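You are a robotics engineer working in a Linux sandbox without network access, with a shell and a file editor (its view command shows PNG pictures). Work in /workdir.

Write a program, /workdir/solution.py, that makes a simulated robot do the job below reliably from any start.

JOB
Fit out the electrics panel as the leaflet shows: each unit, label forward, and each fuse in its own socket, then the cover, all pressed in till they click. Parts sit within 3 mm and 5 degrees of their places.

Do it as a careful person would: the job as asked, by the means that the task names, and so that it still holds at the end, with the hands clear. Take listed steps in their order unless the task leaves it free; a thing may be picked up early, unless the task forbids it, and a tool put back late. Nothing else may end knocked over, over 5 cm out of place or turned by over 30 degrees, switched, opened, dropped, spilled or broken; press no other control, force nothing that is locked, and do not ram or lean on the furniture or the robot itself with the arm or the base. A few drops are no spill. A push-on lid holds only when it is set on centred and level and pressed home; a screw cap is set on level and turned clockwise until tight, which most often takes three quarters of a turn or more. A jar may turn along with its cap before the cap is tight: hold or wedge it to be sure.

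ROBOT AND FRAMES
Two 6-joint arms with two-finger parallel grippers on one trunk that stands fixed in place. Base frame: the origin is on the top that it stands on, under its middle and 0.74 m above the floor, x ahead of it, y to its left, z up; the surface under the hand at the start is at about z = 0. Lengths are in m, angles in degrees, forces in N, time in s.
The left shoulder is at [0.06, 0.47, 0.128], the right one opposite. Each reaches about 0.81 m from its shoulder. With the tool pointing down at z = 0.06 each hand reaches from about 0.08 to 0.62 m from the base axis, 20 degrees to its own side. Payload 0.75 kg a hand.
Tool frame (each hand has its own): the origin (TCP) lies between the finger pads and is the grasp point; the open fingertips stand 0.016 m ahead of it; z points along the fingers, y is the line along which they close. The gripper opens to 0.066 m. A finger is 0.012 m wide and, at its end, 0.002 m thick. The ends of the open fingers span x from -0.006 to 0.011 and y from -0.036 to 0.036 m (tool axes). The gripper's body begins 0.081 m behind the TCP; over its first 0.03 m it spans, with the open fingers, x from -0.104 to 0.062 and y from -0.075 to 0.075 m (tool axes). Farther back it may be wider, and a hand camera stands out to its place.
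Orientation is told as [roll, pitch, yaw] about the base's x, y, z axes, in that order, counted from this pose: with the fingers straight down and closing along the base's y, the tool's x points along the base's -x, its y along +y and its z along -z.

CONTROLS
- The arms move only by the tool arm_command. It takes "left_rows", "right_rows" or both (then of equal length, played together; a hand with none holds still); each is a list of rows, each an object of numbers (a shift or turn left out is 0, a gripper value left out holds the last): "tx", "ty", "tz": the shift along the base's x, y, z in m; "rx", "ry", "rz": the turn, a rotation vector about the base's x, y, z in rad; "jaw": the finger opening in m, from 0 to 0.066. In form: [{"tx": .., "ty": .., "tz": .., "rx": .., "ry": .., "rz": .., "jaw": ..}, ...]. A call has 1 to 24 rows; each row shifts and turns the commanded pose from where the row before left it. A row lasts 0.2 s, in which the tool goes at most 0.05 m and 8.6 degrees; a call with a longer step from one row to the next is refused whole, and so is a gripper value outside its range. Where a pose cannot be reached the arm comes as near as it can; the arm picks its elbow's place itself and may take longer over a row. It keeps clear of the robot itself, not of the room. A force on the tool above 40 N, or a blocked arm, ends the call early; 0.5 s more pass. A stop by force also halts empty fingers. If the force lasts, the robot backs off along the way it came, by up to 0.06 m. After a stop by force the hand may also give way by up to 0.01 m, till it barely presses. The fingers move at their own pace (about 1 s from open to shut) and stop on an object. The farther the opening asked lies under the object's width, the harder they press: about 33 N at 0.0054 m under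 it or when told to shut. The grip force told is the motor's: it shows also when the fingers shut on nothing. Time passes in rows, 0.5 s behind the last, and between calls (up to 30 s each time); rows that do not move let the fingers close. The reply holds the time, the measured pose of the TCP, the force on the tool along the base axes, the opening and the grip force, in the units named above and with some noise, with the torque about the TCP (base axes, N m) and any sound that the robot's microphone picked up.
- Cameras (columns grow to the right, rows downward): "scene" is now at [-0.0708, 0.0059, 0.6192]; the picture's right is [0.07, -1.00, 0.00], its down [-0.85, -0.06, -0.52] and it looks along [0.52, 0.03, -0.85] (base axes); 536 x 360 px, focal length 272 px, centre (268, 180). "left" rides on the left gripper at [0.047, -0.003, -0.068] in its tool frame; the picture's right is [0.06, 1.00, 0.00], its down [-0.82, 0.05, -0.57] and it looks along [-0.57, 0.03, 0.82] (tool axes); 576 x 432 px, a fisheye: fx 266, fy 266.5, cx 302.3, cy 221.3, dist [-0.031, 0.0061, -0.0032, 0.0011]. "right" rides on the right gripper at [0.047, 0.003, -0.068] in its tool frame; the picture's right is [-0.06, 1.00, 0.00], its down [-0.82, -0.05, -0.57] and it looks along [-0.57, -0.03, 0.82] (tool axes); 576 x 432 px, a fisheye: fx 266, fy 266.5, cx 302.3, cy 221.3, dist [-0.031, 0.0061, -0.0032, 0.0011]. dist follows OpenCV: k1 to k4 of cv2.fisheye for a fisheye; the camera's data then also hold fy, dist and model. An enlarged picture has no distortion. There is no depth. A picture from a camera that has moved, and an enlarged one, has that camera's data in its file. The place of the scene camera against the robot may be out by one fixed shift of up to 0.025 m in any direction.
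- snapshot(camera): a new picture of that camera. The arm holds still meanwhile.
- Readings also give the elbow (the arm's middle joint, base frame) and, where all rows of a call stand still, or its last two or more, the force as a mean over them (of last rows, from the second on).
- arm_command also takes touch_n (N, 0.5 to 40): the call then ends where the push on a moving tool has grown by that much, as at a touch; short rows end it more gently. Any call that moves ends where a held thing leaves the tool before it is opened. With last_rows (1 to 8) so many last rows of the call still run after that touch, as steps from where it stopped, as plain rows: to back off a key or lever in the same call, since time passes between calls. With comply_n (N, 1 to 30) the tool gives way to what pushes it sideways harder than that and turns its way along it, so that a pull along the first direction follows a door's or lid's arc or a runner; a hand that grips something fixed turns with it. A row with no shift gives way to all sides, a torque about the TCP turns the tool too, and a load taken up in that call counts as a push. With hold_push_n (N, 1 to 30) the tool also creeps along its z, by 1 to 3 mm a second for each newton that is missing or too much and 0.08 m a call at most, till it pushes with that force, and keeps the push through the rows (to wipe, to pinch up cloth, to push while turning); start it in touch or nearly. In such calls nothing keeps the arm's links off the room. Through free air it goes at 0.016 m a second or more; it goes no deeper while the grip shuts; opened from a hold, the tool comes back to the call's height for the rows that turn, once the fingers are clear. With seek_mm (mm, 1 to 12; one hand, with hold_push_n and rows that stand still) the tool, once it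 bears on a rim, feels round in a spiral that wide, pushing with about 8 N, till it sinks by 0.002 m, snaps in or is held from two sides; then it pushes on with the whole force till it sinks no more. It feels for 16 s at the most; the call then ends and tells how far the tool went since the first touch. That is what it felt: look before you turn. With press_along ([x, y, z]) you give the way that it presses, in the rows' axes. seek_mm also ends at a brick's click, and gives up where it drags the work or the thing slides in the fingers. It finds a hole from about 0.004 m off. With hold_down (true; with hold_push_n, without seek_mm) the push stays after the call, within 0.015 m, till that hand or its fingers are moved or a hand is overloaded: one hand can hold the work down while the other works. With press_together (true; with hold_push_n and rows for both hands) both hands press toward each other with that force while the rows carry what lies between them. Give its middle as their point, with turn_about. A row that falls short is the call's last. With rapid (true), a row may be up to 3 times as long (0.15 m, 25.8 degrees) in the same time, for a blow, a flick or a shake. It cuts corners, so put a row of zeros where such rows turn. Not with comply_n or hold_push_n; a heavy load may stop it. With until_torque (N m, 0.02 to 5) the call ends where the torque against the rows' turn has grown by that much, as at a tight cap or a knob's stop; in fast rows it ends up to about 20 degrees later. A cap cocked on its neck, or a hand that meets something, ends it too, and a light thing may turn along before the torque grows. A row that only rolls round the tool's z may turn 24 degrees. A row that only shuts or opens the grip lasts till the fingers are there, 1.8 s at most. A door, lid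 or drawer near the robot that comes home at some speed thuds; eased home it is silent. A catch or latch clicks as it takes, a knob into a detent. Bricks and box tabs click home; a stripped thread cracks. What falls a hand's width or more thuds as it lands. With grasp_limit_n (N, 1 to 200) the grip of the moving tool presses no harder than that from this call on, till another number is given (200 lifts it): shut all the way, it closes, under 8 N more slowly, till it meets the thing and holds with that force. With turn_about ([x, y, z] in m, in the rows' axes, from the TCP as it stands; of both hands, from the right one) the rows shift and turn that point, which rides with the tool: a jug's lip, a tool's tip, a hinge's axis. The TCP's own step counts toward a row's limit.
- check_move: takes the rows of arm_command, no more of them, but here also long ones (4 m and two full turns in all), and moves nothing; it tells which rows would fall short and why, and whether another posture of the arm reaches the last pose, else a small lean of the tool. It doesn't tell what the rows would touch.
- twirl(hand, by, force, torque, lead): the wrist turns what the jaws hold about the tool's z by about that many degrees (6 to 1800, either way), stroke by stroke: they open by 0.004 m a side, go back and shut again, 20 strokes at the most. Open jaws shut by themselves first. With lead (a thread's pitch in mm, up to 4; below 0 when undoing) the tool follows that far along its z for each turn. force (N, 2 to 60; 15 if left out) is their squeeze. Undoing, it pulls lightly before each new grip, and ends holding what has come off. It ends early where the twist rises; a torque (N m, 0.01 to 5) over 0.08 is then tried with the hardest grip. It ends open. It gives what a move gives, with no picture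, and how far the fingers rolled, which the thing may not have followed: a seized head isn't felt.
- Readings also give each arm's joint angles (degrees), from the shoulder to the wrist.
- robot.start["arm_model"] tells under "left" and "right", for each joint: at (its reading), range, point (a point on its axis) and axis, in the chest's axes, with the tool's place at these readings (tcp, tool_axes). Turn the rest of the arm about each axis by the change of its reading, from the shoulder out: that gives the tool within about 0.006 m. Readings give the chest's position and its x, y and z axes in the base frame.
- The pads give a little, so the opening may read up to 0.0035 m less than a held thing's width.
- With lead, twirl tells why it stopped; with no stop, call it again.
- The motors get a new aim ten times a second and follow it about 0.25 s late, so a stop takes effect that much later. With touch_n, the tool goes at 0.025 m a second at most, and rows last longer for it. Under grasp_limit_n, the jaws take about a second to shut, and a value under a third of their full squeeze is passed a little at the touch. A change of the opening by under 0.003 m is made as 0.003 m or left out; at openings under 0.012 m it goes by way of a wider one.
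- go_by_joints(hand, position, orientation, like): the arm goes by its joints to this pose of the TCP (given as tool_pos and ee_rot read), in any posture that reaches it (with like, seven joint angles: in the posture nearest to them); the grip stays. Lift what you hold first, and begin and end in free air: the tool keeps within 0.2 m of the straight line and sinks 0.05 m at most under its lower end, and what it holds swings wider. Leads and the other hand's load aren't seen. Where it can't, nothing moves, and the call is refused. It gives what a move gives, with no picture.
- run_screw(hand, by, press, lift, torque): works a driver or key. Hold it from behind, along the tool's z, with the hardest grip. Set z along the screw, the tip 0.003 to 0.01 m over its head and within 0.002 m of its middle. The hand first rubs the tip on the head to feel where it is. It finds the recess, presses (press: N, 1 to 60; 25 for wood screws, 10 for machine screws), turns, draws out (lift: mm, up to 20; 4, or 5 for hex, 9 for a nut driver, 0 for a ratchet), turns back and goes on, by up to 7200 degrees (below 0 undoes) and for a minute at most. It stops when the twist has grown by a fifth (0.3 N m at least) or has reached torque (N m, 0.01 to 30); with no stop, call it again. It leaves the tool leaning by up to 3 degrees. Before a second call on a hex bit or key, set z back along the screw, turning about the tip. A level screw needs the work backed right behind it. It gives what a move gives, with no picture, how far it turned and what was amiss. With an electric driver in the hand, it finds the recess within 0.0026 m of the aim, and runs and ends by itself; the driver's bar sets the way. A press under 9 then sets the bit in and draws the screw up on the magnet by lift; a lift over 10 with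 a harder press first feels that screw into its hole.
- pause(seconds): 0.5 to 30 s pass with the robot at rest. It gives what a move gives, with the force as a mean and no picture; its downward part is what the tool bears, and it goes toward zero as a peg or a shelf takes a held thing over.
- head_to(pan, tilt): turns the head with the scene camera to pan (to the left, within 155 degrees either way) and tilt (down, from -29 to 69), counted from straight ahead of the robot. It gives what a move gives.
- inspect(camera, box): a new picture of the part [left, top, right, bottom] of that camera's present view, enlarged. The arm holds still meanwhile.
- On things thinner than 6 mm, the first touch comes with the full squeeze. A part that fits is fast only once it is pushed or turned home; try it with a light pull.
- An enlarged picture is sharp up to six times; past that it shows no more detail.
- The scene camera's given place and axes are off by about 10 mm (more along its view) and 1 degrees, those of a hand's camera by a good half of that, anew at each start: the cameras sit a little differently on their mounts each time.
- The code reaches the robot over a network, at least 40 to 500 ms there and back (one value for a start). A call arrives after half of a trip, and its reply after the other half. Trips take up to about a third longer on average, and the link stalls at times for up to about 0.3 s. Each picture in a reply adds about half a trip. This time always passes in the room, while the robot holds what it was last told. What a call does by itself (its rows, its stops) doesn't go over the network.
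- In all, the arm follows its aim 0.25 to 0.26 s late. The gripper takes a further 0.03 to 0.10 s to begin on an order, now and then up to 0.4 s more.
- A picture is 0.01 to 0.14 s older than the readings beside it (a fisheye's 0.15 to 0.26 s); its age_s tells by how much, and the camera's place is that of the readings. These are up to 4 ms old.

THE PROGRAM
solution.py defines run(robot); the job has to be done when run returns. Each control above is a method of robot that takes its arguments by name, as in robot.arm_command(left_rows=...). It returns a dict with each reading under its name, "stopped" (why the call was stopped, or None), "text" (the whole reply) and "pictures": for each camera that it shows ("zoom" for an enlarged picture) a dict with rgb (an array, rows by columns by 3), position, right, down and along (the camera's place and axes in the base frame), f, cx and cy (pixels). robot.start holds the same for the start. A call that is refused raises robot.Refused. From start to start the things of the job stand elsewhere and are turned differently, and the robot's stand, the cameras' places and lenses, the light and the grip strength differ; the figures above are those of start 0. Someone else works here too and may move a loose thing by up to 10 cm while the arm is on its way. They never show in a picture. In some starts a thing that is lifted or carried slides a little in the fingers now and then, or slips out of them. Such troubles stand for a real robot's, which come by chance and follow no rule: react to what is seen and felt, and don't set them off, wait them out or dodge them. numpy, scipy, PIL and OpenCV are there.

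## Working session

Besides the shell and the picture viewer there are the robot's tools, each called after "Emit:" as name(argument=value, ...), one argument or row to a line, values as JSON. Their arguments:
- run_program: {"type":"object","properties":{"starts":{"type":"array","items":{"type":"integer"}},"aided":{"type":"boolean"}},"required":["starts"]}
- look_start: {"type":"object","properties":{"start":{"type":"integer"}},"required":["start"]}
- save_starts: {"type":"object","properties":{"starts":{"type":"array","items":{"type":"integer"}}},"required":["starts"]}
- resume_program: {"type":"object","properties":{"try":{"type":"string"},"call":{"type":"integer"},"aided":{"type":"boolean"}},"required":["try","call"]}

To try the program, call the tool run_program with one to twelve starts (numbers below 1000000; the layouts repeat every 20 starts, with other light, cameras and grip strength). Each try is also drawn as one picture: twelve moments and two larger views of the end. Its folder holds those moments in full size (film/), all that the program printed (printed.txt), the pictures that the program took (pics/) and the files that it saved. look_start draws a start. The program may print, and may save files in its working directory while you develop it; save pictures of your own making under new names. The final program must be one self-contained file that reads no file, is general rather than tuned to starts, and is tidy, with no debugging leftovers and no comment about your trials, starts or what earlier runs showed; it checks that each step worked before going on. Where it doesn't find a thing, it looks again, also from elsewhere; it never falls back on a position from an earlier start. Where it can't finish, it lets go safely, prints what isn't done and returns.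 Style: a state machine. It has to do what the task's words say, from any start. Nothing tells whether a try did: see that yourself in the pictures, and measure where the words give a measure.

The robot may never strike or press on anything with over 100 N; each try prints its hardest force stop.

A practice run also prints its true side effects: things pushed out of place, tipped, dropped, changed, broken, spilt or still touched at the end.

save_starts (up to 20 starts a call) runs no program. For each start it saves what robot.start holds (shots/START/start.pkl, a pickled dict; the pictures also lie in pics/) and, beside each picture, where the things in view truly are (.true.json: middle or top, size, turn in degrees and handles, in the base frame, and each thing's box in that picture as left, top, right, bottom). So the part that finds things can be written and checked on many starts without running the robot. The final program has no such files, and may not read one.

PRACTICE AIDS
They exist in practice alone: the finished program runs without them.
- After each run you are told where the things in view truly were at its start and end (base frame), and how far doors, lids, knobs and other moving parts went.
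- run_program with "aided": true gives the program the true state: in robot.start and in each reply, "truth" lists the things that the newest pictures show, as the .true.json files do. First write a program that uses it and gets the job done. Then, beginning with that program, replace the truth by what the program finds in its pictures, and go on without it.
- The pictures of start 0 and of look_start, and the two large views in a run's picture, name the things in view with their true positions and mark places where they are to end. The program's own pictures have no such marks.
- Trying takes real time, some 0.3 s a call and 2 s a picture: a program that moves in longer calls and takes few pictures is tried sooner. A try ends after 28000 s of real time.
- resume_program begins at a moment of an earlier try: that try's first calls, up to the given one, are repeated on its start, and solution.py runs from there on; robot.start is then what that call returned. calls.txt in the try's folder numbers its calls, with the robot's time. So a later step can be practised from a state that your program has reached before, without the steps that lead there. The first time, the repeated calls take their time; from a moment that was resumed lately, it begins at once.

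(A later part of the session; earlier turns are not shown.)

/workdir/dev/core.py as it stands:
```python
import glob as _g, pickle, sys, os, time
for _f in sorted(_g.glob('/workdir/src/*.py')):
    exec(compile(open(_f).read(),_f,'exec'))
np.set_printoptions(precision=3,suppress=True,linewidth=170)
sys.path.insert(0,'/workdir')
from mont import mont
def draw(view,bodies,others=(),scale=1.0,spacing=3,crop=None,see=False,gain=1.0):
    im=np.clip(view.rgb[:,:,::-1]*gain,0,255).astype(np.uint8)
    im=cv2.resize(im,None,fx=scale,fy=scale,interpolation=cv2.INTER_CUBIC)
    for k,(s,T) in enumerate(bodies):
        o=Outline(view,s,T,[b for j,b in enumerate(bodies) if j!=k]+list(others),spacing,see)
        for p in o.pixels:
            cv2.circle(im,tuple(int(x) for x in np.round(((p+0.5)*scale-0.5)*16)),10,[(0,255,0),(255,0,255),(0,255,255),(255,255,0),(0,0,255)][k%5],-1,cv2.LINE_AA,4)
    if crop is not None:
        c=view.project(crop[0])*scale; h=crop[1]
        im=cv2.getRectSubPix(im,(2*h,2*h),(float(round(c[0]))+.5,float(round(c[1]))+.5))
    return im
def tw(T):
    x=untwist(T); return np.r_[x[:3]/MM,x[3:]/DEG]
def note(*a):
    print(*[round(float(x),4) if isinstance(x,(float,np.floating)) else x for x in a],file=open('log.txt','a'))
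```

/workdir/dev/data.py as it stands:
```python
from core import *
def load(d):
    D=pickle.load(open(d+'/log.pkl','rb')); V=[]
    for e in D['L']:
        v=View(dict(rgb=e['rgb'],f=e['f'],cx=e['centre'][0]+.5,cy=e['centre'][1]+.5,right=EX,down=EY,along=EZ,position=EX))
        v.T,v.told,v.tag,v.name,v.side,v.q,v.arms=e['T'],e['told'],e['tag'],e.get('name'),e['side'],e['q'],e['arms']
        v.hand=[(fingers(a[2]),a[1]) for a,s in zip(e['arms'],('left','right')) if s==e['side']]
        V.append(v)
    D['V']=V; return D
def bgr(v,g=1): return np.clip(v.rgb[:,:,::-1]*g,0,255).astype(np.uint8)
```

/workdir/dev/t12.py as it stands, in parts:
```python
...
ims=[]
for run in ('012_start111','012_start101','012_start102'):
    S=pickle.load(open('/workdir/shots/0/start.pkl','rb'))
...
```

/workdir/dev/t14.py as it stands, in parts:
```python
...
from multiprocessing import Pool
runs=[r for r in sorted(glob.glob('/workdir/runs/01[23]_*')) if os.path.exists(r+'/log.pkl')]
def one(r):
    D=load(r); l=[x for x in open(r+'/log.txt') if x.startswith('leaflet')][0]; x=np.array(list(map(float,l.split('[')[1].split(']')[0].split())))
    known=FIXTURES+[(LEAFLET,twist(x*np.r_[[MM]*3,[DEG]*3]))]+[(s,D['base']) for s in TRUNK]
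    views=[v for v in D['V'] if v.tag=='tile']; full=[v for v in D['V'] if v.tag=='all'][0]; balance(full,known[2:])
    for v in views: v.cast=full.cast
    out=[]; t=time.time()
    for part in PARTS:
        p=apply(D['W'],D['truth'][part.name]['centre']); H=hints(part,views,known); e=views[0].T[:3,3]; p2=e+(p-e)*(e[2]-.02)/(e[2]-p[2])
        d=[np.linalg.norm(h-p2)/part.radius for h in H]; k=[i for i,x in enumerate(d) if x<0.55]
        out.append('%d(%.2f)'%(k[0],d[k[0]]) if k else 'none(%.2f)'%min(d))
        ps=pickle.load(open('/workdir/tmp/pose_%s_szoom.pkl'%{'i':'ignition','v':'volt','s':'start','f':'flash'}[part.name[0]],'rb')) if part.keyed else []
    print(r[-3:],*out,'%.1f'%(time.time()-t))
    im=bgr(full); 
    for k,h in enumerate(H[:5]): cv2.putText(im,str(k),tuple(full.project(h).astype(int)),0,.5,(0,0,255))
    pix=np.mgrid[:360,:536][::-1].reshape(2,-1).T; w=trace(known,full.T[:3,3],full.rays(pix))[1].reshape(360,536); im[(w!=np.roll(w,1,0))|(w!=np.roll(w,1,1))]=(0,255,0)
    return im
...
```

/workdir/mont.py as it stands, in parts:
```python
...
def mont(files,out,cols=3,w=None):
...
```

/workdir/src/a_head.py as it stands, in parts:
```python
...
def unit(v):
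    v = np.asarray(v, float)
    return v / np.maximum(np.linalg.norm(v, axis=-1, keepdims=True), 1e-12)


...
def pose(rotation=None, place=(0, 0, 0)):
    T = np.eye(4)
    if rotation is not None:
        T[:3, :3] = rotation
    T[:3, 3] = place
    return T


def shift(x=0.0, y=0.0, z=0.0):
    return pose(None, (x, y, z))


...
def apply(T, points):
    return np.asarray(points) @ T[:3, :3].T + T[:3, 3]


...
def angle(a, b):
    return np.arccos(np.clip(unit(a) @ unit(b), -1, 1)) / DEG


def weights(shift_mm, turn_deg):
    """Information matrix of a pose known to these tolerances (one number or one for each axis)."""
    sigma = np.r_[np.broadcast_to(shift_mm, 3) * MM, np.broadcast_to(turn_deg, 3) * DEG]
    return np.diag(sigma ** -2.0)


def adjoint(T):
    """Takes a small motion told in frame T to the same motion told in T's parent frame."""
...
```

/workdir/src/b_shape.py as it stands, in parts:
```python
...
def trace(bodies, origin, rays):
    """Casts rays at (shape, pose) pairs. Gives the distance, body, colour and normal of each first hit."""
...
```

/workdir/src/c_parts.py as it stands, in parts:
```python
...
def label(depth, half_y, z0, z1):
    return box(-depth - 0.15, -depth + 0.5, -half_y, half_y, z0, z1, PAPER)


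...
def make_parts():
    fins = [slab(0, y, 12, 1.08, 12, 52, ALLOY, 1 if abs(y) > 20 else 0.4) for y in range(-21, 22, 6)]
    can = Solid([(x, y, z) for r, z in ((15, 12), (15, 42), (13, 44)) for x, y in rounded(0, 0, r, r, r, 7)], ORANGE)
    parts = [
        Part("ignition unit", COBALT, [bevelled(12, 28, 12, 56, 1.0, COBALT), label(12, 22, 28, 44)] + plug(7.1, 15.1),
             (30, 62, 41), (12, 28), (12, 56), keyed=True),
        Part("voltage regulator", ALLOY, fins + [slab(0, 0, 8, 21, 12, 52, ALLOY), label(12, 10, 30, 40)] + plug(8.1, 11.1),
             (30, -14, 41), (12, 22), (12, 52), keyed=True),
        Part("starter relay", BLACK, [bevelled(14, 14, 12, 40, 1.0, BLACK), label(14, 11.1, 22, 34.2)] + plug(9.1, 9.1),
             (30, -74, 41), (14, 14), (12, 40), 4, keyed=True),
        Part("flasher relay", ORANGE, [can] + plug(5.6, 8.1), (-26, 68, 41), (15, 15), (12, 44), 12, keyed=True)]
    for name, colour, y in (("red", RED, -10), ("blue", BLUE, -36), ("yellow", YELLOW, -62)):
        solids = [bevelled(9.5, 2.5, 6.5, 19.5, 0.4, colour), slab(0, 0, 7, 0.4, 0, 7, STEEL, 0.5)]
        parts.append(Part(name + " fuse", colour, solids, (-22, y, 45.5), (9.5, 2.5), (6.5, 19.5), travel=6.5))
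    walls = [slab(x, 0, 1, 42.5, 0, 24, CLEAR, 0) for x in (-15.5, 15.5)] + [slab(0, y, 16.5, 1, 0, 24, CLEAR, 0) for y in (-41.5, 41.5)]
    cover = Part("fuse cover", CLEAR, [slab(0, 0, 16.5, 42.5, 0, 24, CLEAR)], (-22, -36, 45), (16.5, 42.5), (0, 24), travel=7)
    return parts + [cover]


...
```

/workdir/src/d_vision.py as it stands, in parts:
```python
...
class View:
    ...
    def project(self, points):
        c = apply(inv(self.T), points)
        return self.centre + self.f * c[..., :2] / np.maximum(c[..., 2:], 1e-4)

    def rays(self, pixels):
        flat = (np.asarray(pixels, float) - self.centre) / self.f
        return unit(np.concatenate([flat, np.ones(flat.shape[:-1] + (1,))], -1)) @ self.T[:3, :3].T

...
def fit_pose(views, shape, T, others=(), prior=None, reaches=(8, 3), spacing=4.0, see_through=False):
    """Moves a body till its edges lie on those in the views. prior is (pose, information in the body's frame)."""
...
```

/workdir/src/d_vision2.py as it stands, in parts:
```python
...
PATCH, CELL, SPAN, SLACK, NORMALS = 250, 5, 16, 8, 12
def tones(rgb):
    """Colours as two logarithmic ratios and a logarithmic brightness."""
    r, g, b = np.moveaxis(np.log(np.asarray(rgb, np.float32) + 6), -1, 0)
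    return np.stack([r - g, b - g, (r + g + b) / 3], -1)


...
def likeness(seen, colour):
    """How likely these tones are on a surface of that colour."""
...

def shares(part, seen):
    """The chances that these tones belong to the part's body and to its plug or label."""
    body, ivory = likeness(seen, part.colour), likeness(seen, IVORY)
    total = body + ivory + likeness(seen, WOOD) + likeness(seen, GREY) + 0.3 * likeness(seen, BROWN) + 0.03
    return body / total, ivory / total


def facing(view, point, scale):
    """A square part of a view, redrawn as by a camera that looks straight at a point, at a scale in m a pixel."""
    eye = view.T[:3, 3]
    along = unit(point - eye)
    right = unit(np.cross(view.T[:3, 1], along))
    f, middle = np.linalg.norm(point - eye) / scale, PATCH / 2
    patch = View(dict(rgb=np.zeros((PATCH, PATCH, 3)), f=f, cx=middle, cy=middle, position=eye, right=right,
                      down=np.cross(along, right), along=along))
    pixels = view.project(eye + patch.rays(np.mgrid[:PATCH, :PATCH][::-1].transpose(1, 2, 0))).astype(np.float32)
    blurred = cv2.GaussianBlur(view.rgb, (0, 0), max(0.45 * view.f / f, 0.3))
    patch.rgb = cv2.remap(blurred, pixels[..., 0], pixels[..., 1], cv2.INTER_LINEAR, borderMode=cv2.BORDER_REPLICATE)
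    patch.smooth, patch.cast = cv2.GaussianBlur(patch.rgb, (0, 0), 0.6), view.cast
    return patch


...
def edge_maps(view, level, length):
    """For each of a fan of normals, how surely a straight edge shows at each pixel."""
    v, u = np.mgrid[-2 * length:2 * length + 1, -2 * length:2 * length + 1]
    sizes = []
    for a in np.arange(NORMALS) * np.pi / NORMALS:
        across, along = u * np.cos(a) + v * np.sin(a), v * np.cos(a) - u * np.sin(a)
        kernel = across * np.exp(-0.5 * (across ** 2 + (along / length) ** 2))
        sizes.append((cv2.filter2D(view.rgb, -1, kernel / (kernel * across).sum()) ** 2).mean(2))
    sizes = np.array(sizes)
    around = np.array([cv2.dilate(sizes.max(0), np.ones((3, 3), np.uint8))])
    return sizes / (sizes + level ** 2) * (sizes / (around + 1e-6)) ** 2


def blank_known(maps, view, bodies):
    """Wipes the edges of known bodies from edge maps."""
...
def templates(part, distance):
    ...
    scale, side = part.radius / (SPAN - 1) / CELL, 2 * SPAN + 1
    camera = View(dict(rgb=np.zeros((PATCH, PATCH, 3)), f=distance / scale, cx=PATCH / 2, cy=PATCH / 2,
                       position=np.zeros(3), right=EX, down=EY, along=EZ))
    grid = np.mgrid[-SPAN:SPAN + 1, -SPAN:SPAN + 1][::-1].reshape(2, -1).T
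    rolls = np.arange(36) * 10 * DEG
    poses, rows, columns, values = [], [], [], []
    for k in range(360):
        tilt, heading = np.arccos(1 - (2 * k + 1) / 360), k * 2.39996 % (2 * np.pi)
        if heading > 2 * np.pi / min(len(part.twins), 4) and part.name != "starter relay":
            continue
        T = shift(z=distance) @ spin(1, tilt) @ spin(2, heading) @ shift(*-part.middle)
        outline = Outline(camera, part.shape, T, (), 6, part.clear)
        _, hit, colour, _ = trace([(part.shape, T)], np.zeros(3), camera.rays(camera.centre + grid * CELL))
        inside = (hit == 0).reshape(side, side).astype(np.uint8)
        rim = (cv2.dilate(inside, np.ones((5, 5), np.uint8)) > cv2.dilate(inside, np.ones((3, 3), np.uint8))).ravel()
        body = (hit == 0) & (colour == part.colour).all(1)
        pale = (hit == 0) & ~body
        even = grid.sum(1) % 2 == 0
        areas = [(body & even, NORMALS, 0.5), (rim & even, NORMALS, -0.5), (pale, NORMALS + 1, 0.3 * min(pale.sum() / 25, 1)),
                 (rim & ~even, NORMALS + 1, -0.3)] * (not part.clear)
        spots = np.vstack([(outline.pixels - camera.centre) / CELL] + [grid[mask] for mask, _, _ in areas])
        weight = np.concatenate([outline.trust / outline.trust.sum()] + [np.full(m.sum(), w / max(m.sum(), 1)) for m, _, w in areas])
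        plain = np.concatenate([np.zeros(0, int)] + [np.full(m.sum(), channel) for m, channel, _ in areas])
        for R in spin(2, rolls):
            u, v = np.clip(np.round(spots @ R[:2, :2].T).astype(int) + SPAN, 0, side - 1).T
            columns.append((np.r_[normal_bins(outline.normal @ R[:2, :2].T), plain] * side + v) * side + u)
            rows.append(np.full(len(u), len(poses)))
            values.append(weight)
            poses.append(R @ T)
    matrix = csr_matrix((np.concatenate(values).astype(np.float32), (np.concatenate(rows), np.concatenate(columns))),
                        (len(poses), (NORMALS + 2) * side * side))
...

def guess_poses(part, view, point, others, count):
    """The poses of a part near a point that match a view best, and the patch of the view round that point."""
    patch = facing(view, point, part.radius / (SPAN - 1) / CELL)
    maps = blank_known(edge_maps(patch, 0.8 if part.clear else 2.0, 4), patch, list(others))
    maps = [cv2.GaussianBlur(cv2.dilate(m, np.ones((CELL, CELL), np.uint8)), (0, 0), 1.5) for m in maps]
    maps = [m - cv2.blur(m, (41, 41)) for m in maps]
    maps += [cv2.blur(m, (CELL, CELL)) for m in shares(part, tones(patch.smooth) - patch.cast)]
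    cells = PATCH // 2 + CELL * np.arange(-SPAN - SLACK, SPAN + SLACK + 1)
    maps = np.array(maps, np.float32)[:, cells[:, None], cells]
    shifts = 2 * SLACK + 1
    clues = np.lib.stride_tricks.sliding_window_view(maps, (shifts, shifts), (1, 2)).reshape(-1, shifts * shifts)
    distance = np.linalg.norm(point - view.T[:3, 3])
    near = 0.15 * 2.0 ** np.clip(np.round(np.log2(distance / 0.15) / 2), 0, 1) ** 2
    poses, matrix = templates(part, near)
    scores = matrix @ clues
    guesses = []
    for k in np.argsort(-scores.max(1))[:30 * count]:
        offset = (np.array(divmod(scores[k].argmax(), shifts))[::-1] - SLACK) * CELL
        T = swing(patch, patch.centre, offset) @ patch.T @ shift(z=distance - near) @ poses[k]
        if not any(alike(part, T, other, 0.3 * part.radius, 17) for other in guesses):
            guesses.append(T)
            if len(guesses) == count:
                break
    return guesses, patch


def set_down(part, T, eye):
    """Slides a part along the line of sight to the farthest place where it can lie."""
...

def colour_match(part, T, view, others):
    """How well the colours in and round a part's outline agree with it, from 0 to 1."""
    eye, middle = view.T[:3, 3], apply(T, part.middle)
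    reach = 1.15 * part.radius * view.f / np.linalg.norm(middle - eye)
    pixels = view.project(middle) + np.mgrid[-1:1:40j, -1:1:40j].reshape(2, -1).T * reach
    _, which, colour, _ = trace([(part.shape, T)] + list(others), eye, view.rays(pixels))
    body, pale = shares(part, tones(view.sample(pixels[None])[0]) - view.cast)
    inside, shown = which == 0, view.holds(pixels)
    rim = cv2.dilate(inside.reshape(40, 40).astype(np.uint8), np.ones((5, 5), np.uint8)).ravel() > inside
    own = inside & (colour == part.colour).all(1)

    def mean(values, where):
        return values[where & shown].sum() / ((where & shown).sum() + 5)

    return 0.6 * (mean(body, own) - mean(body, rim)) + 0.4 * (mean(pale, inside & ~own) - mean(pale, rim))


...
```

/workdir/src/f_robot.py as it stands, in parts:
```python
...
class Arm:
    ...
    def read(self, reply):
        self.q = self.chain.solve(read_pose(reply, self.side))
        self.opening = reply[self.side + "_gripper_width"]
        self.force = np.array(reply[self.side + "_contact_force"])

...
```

View /workdir/tmp/a.png

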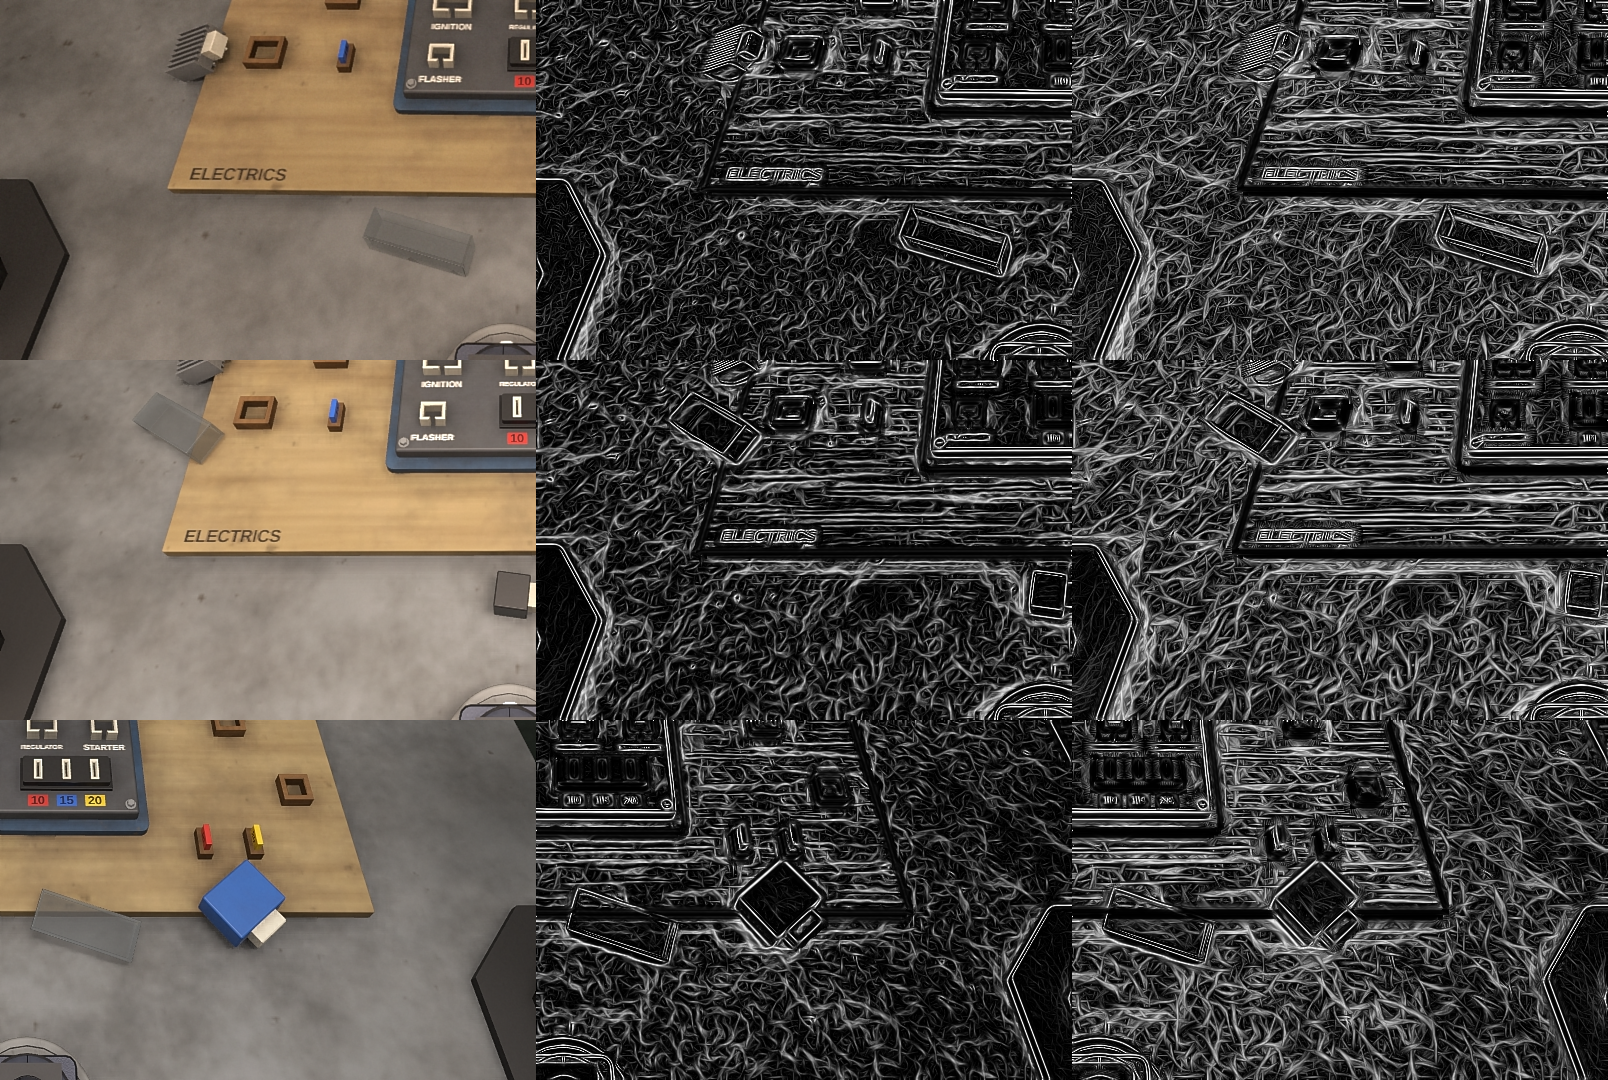

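```bash
cd /workdir && python - <<'E'
s=open('/workdir/src/d_vision2.py').read()
s=s.replace('''        kernel = across * np.exp(-0.5 * (across ** 2 + (along / length) ** 2))
        sizes.append((cv2.filter2D(view.rgb, -1, kernel / (kernel * across).sum()) ** 2).mean(2))
''','''        sharp, soft = (across * np.exp(-0.5 * ((across / width) ** 2 + (along / length) ** 2)) for width in (0.9, 2.5))
        kernel = sharp / (sharp * across).sum() - soft / (soft * across).sum()
        sizes.append((cv2.filter2D(view.rgb, -1, kernel) ** 2).mean(2))
''').replace("np.ones((3, 3), np.uint8))])\n    return sizes","np.ones((5, 5), np.uint8))])\n    return sizes")
open('/workdir/src/d_vision2.py','w').write(s)
E
cat > dev/t15.py <<'E'
from data import *
ims=[]
for r in('012_start111','013_start113','012_start106','012_start110'):
    D=load('/workdir/runs/'+r); p=apply(D['W'],D['truth']['fuse cover']['centre'])
    v=max([v for v in D['V'] if v.tag=='tile'],key=lambda v:-np.abs(v.project(p)/v.size-.5).max())
    ims.append(bgr(v))
    for lev,L in((1.0,5),):
        e=blank_known(edge_maps(v,lev,L),v,FIXTURES).max(0); ims.append(cv2.cvtColor((e*255).astype(np.uint8),cv2.COLOR_GRAY2BGR))
    t=tones(cv2.GaussianBlur(v.rgb,(0,0),2)); pix=np.mgrid[:360,:536][::-1].reshape(2,-1).T; w=trace(FIXTURES,v.T[:3,3],v.rays(pix))[1].reshape(360,536)
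    c=np.zeros((360,536))
    for k in(0,1): c[w==k]=np.median(t[...,0][w==k])-t[...,0][w==k]
    ims.append(cv2.cvtColor(np.clip(80+c*2500,0,255).astype(np.uint8),cv2.COLOR_GRAY2BGR))
mont(ims,'/workdir/tmp/a.png',3)
E
cd dev; python t15.py
```

```text
(no output)
```

View /workdir/tmp/a.png

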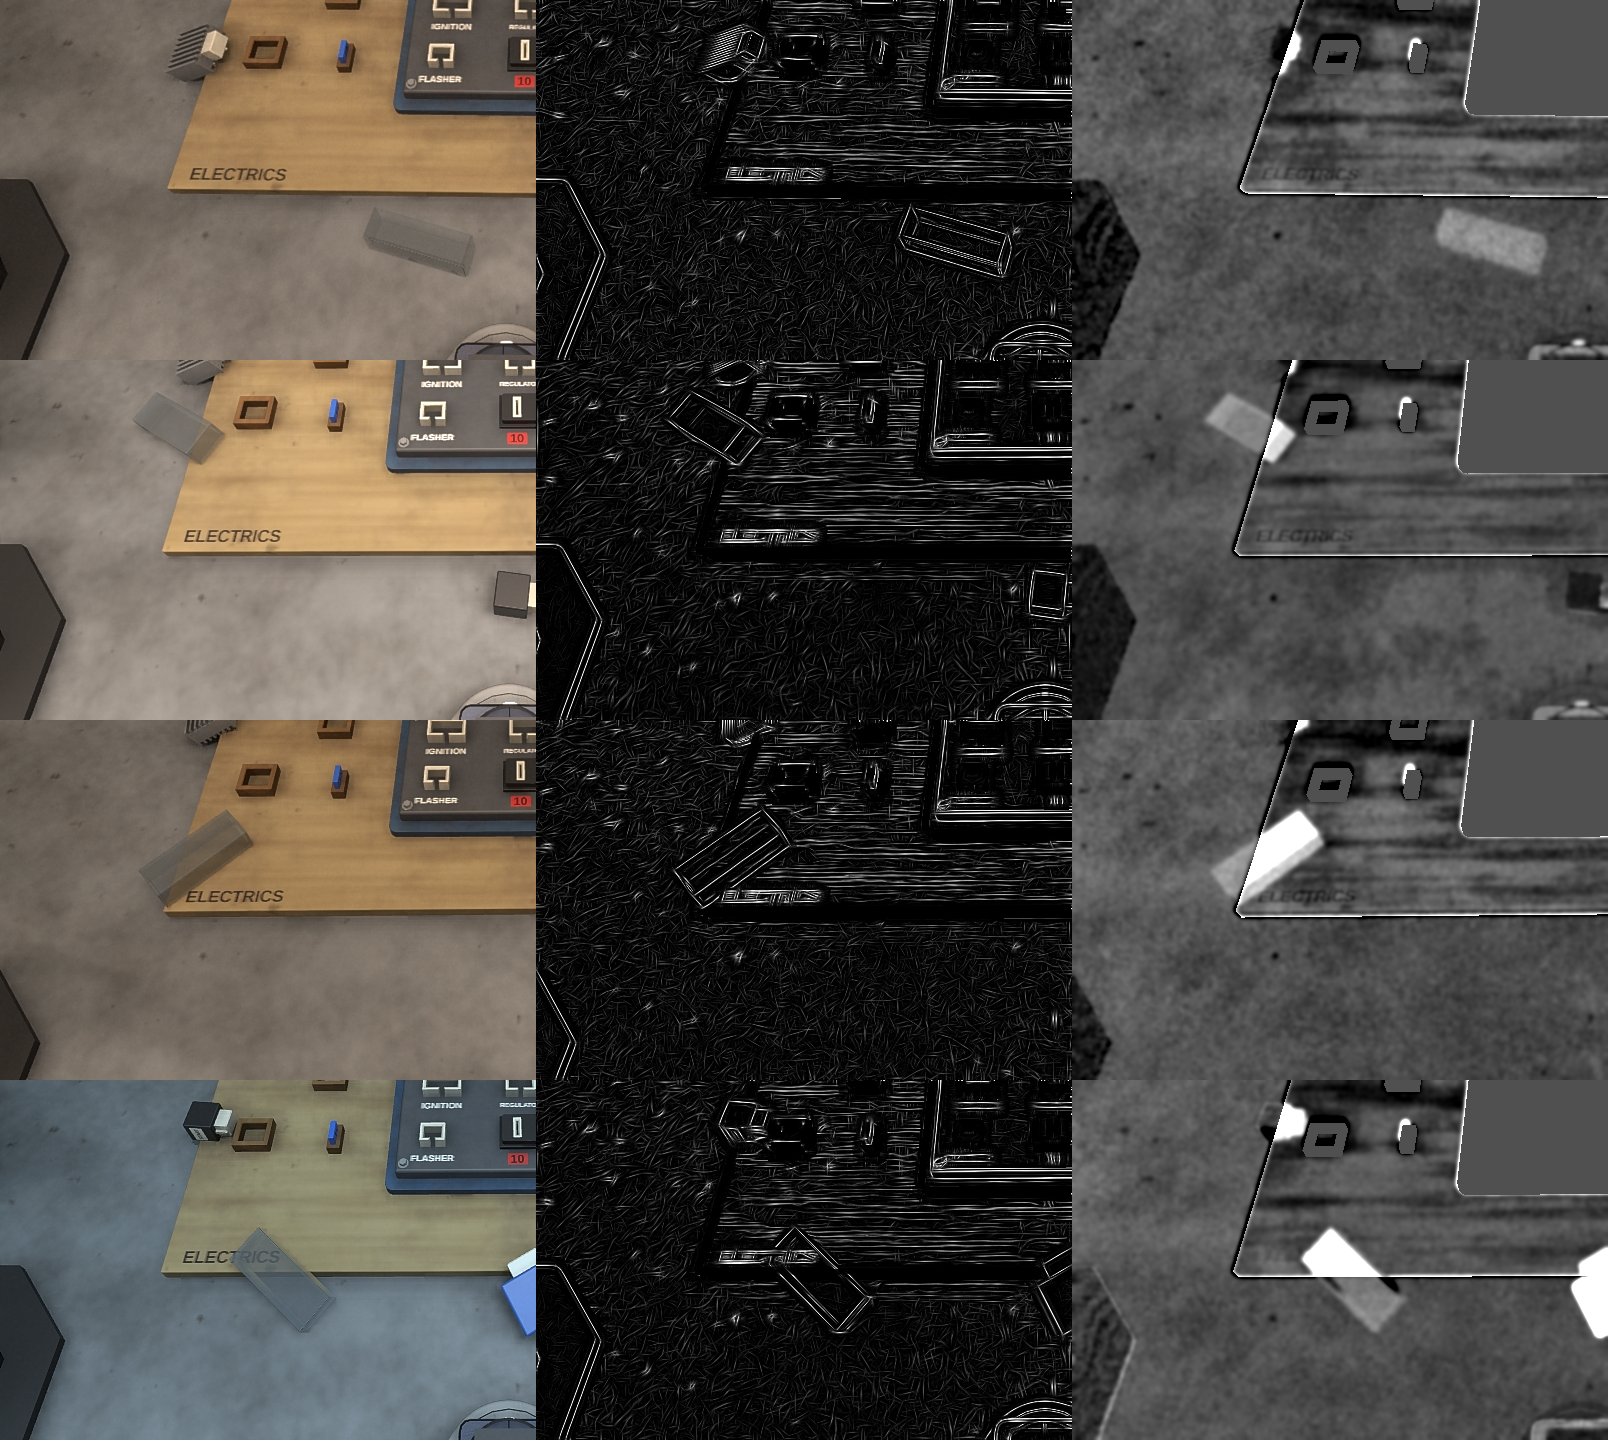

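```bash
cd /workdir && python - <<'E'
s=open('/workdir/src/d_vision2.py').read()
a=s.index('def shares('); b=s.index('def facing(')
s=s[:a]+'''def pixel_grid(view, step=1):
    return np.mgrid[:view.size[1]:step, :view.size[0]:step][::-1].transpose(1, 2, 0)


def body_map(view, bodies):
    """Which of the bodies each pixel should show; -1 for none."""
    rays = view.rays(pixel_grid(view, 3) + 1)
    which = trace(bodies, view.T[:3, 3], rays.reshape(-1, 3))[1].reshape(rays.shape[:2])
    return which.repeat(3, 0).repeat(3, 1)[:view.size[1], :view.size[0]]


def colour_maps(part, view, known):
    """The chances that each pixel shows the part's body, and its plug or label. known starts with the fixtures."""
    if part.clear:
        # Seen through the clear cover, wood and table are a little less red.
        red, which = tones(cv2.GaussianBlur(view.rgb, (0, 0), 2))[..., 0], body_map(view, known)
        tint = np.full(red.shape, 0.2, np.float32)
        for ground, drop in ((0, 0.022), (1, 0.07)):
            where = cv2.erode((which == ground).astype(np.uint8), np.ones((9, 9), np.uint8)) > 0
            if where.any():
                tint[where] = np.clip((np.percentile(red[where], 60) - red[where]) / drop - 0.2, 0, 1)
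        return tint, tint * 0
    seen = tones(view.smooth) - view.cast
    body, ivory = likeness(seen, part.colour), likeness(seen, IVORY)
    total = body + ivory + likeness(seen, WOOD) + likeness(seen, GREY) + 0.3 * likeness(seen, BROWN) + 0.03
    return (body / total).astype(np.float32), (ivory / total).astype(np.float32)


'''+s[b:]
s=s.replace("patch.rays(np.mgrid[:PATCH, :PATCH][::-1].transpose(1, 2, 0))","patch.rays(pixel_grid(patch))")
s=s.replace("(rim & ~even, NORMALS + 1, -0.3)] * (not part.clear)","(rim & ~even, NORMALS + 1, -0.3)]")
s=s.replace("plain = np.concatenate([np.zeros(0, int)] + [np.full(m.sum(), channel) for m, channel, _ in areas])","plain = np.concatenate([np.full(m.sum(), channel) for m, channel, _ in areas])")
s=s.replace('''        if heading > 2 * np.pi / min(len(part.twins), 4) and part.name != "starter relay":
            continue
''','''        if heading > np.pi and not part.keyed:
            continue
''')
a=s.index('def guess_poses('); b=s.index('    cells = PATCH')
s=s[:a]+'''def patch_for(part, view, point, known):
    """The part of a view round a point at the scale of a part's templates, with its colour maps."""
    patch = facing(view, point, part.radius / (SPAN - 1) / CELL)
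    patch.colours = colour_maps(part, patch, known)
    return patch


def guess_poses(part, patch, point, known, count):
    """The poses of a part near a point that match a patch best."""
    maps = blank_known(edge_maps(patch, 0.7 if part.clear else 1.5, 4), patch, known)
    maps = [cv2.GaussianBlur(cv2.dilate(m, np.ones((CELL, CELL), np.uint8)), (0, 0), 1.5) for m in maps]
    maps = [m - cv2.blur(m, (41, 41)) for m in maps] + [cv2.blur(m, (CELL, CELL)) for m in patch.colours]
'''+s[b:]
s=s.replace('''    distance = np.linalg.norm(point - view.T[:3, 3])
    near = 0.15 * 2.0 ** np.clip(np.round(np.log2(distance / 0.15) / 2), 0, 1) ** 2
''','''    distance = np.linalg.norm(point - patch.T[:3, 3])
    near = 0.14 if distance < 0.28 else 0.6
''').replace("    return guesses, patch\n","    return guesses\n")
a=s.index('def colour_match(')
s=s[:a]+'''def colour_match(part, T, patch, known):
    """How well the colours in and round a part's outline agree with it, from 0 to 1."""
    pixels = pixel_grid(patch, CELL)
    _, which, colour, _ = trace([(part.shape, T)] + known, patch.T[:3, 3], patch.rays(pixels).reshape(-1, 3))
    body, pale = (m[::CELL, ::CELL].ravel() for m in patch.colours)
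    inside = which == 0
    rim = cv2.dilate(inside.reshape(pixels.shape[:2]).astype(np.uint8), np.ones((5, 5), np.uint8)).ravel() > inside
    own = inside & (colour == part.colour).all(1)

    def contrast(values, where):
        return values[where].sum() / (where.sum() + 5) - values[rim].sum() / (rim.sum() + 5)

    return 0.6 * contrast(body, own) + 0.4 * contrast(pale, inside & ~own) if part.keyed else contrast(body, own)


def about_middle(part, info):
    """Tells information on the middle of a part in the part's own frame."""
    A = adjoint(shift(*-part.middle))
    return A.T @ info @ A


def refine(part, T, patch, known, resting=True):
    """Fits a part to a patch from a rough pose. The merit of the fit counts both edges and colours."""
    eye = patch.T[:3, 3]
    for reaches, depth in (((8, 5), 0.01), ((4, 2), 0.003)):
        T = set_down(part, T, eye) if resting and depth < 0.01 else T
        along = unit(apply(inv(T), eye) - part.middle)
        info = weights(20, 12)
        info[:3, :3] += np.outer(along, along) / depth ** 2 * resting
        fit = fit_pose([patch], part.shape, T, known, (T, about_middle(part, info)), reaches, 4.0, part.clear)
        T = fit.T
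    fit.merit = fit.score + colour_match(part, T, patch, known)
    return fit


def search_part(part, view, point, known, guesses=(), resting=True):
    """Fits of a part near a point in a view, the best first."""
    patch = patch_for(part, view, point, known)
    fits = [refine(part, T, patch, known, resting) for T in list(guesses) + guess_poses(part, patch, point, known, 12)]
    return sorted(fits, key=lambda fit: -fit.merit)


def hints(part, views, known):
    """Places where a part may lie, the likeliest first. known starts with the fixtures."""
    found = []
    for view in views:
        which = body_map(view, known)
        body, pale = colour_maps(part, view, known)
        free = np.select([which == 2, (which >= 0) & (which < len(FIXTURES))], [0.15, 1.0])
        if part.keyed:
            edges = cv2.blur(blank_known(edge_maps(view, 2.0, 3), view, known).max(0), (5, 5))
            table = cv2.dilate((which == 0).astype(np.uint8), np.ones((7, 7), np.uint8)) * likeness(tones(GREY), part.colour)
            body = body * (1 - table + 4 * np.maximum(edges - 0.1, 0)) + pale * edges
        rays = view.rays(pixel_grid(view, 3))
        places = view.T[:3, 3] + rays * (0.02 - view.T[2, 3]) / rays[..., 2:]
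        size = 0.4 * part.radius * view.f / np.linalg.norm(places[len(places) // 2].mean(0) - view.T[:3, 3])
        cue = cv2.GaussianBlur((free * body).astype(np.float32), (0, 0), size)[::3, ::3]
        peaks = (cue >= cv2.dilate(cue, np.ones((5, 5), np.uint8))) & (cue > 0.01)
        found += zip(cue[peaks], places[peaks])
    chosen = []
    for _, place in sorted(found, key=lambda f: -f[0])[:80]:
        if all(np.linalg.norm(place - other) > 0.5 * part.radius for other in chosen):
            chosen.append(place)
    return chosen
'''
open('/workdir/src/d_vision2.py','w').write(s)
s=open('/workdir/dev/t14.py').read()
s=s.replace("""        ps=pickle.load(open('/workdir/tmp/pose_%s_szoom.pkl'%{'i':'ignition','v':'volt','s':'start','f':'flash'}[part.name[0]],'rb')) if part.keyed else []
""","""        z=[v for v in D['V'] if v.tag=='szoom' and v.name==part.name][0]; z.cast=full.cast
        F=search_part(part,z,H[k[0]] if k else p,known); f=F[0]; err=np.linalg.norm(apply(f.T,part.middle)-p)/MM; tl=angle(f.T[:3,2],EZ); tt=D['truth'][part.name]['tilt']
        if part.clear: tl=min(tl,180-tl)
        W=[search_part(part,max(views,key=lambda v:-np.abs(v.project(h)/v.size-.5).max()),h,known)[0].merit for h,x in zip(H[:3],d) if x>2][:1]
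        out[-1]+=' %.2f/%.2f'%(f.merit,max(W,default=0))+(' BAD %.0f %.0f/%d'%(err,tl,tt) if err>5 or abs(tl-tt)>8 else '')+' |'
        known=known+[(part.shape,f.T)]
""").replace("print(r[-3:],*out,'%.1f'%(time.time()-t))","print(r[-3:],*out,'%.1f'%(time.time()-t),flush=True)")
open('/workdir/dev/t14.py','w').write(s)
E
cd dev;export OMP_NUM_THREADS=1 OPENBLAS_NUM_THREADS=1; python t14.py
```

```text
101 0(0.51) 1.47/0.27 | 0(0.41) 1.15/0.40 | 1(0.14) 1.27/0.32 | 0(0.23) 1.30/0.21 | 0(0.14) 1.42/1.05 | 0(0.29) 1.38/1.04 | 0(0.28) 1.28/0.70 | 1(0.05) 1.68/0.81 BAD 7 27/0 | 38.1
105 0(0.20) 1.42/0.23 | 0(0.36) 0.83/0.50 BAD 10 177/3 | 1(0.50) 1.20/0.40 | 0(0.27) 1.33/0.21 | 0(0.33) 1.44/1.05 | 0(0.24) 1.40/1.03 BAD 5 1/0 | 0(0.35) 1.31/0.93 | 1(0.20) 1.34/0.76 BAD 6 22/21 | 41.0
102 0(0.16) 1.42/0.22 | 0(0.24) 0.92/0.52 | 1(0.27) 1.16/0.37 | 0(0.41) 1.30/0.39 BAD 5 89/90 | 0(0.50) 1.45/0.97 | 0(0.24) 1.43/1.10 | none(0.56) 1.10/0.95 | 0(0.39) 1.48/0.81 | 33.1
106 0(0.14) 1.42/0.51 | 1(0.27) 0.86/0.36 | 1(0.38) 1.18/0.39 BAD 5 89/90 | 0(0.43) 1.21/0.16 BAD 6 89/90 | 0(0.16) 1.43/0.68 | 0(0.30) 1.38/0.63 | 0(0.23) 1.35/0.32 BAD 5 1/0 | 0(0.44) 1.41/0.77 | 32.4
107 none(0.59) 1.44/0.26 | 0(0.35) 1.11/0.42 | 2(0.22) 1.26/0.36 | 0(0.34) 1.22/0.18 | 0(0.32) 1.43/0.94 | 0(0.28) 1.36/0.99 | 0(0.36) 1.35/0.79 | 1(0.11) 1.30/0.88 | 31.9
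103 0(0.12) 1.50/0.23 | 0(0.15) 0.96/0.33 | 1(0.44) 0.95/0.37 | 0(0.37) 1.18/0.15 BAD 6 90/90 | 0(0.48) 1.46/0.95 | 0(0.25) 1.37/0.96 | 0(0.46) 1.23/0.77 | 1(0.28) 1.31/0.84 | 34.1
108 0(0.22) 1.44/0.25 | 0(0.20) 1.07/0.70 | 3(0.30) 1.13/0.38 | 0(0.37) 1.13/0.17 | 0(0.25) 1.42/0.90 | 0(0.31) 1.34/0.56 | 0(0.50) 1.35/0.84 | 1(0.30) 1.55/0.91 BAD 7 62/0 | 35.0
111 0(0.26) 1.36/0.23 | 0(0.37) 0.92/0.43 | 0(0.39) 1.35/0.36 | 0(0.49) 1.33/0.31 | 0(0.50) 1.38/0.87 | 0(0.20) 1.38/0.86 | 0(0.54) 1.36/0.85 | 0(0.04) 1.54/0.77 BAD 5 89/90 | 36.2
112 0(0.20) 1.49/0.23 | 0(0.14) 1.09/0.33 | none(0.64) 1.10/0.37 | 0(0.36) 1.25/0.20 | 0(0.52) 1.43/1.16 BAD 5 2/0 | 0(0.34) 1.41/1.03 | 0(0.53) 1.03/0.63 BAD 9 179/0 | 1(0.10) 1.45/0.83 BAD 11 12/0 | 31.6
109 none(0.76) 1.40/0.22 | 0(0.23) 0.92/0.38 | 1(0.48) 1.21/0.40 | 0(0.36) 1.16/0.21 | 0(0.42) 1.49/0.99 | 0(0.21) 1.38/-0.02 | 0(0.45) 1.16/0.91 | 1(0.23) 1.34/0.79 BAD 7 85/0 | 34.2
100 0(0.21) 1.38/0.22 | 0(0.27) 1.14/0.62 | 1(0.36) 1.02/0.38 | 0(0.23) 1.13/0.17 | 0(0.13) 1.33/1.00 | 0(0.33) 1.25/0.95 | 0(0.13) 1.20/0.89 | 0(0.08) 1.32/0.95 BAD 6 1/0 | 30.7
110 0(0.23) 1.26/0.23 | 0(0.09) 1.01/0.40 | 1(0.43) 1.23/0.38 | 0(0.44) 1.26/0.20 BAD 5 88/90 | 0(0.38) 1.51/1.09 | 0(0.21) 1.38/1.15 | 0(0.36) 1.38/0.95 | 1(0.53) 1.42/0.81 BAD 6 28/18 | 31.3
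113 0(0.12) 1.37/0.50 | 0(0.37) 0.99/0.53 | 6(0.48) 1.11/0.37 | 0(0.43) 1.23/0.30 | 0(0.16) 1.29/0.61 BAD 5 55/0 | 0(0.32) 1.37/0.59 | none(0.57) 1.28/1.02 | 3(0.30) 1.30/0.83 BAD 6 13/14 | 32.1
116 0(0.29) 1.32/0.49 | 0(0.29) 1.13/0.48 | 1(0.16) 0.90/0.40 | 0(0.28) 1.25/0.18 | 0(0.12) 1.38/0.68 | 0(0.20) 1.32/0.47 | 0(0.14) 1.28/0.93 | 0(0.05) 1.32/0.77 | 30.9
114 0(0.14) 1.53/0.23 | 0(0.27) 0.86/0.44 | 1(0.14) 1.21/0.41 | 0(0.45) 1.17/0.25 | 0(0.28) 1.47/1.01 | 0(0.31) 1.40/1.09 | 0(0.26) 1.12/0.82 | 1(0.38) 1.17/0.83 | 29.1
117 0(0.23) 1.20/0.50 | 0(0.15) 1.18/0.28 | none(0.59) 1.20/0.37 | 0(0.36) 1.26/0.22 | 0(0.31) 1.34/0.52 | 0(0.26) 1.30/0.51 | 0(0.36) 1.32/0.91 | 0(0.39) 1.41/0.80 | 30.2
115 0(0.28) 1.24/0.21 | 0(0.11) 1.16/0.34 | none(0.64) 1.05/0.38 | 0(0.21) 1.21/0.18 | 0(0.46) 1.45/0.97 | 0(0.25) 1.35/0.99 | 0(0.42) 1.22/0.78 | 1(0.43) 1.37/0.82 BAD 4 26/18 | 30.1
118 0(0.32) 1.41/0.23 | 0(0.22) 1.09/0.28 | 1(0.24) 1.22/0.40 | 0(0.27) 1.32/0.18 | 0(0.29) 1.38/1.01 | 0(0.20) 1.34/1.04 | 0(0.29) 1.33/0.84 | 1(0.02) 1.56/0.91 | 30.3
119 0(0.14) 1.46/0.19 | 0(0.22) 1.15/0.36 | 1(0.54) 1.00/0.44 | 0(0.21) 1.29/0.19 | 0(0.09) 1.39/1.39 | 0(0.24) 1.39/1.17 | 0(0.09) 1.30/0.90 | 0(0.16) 1.51/0.79 | 32.7
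```

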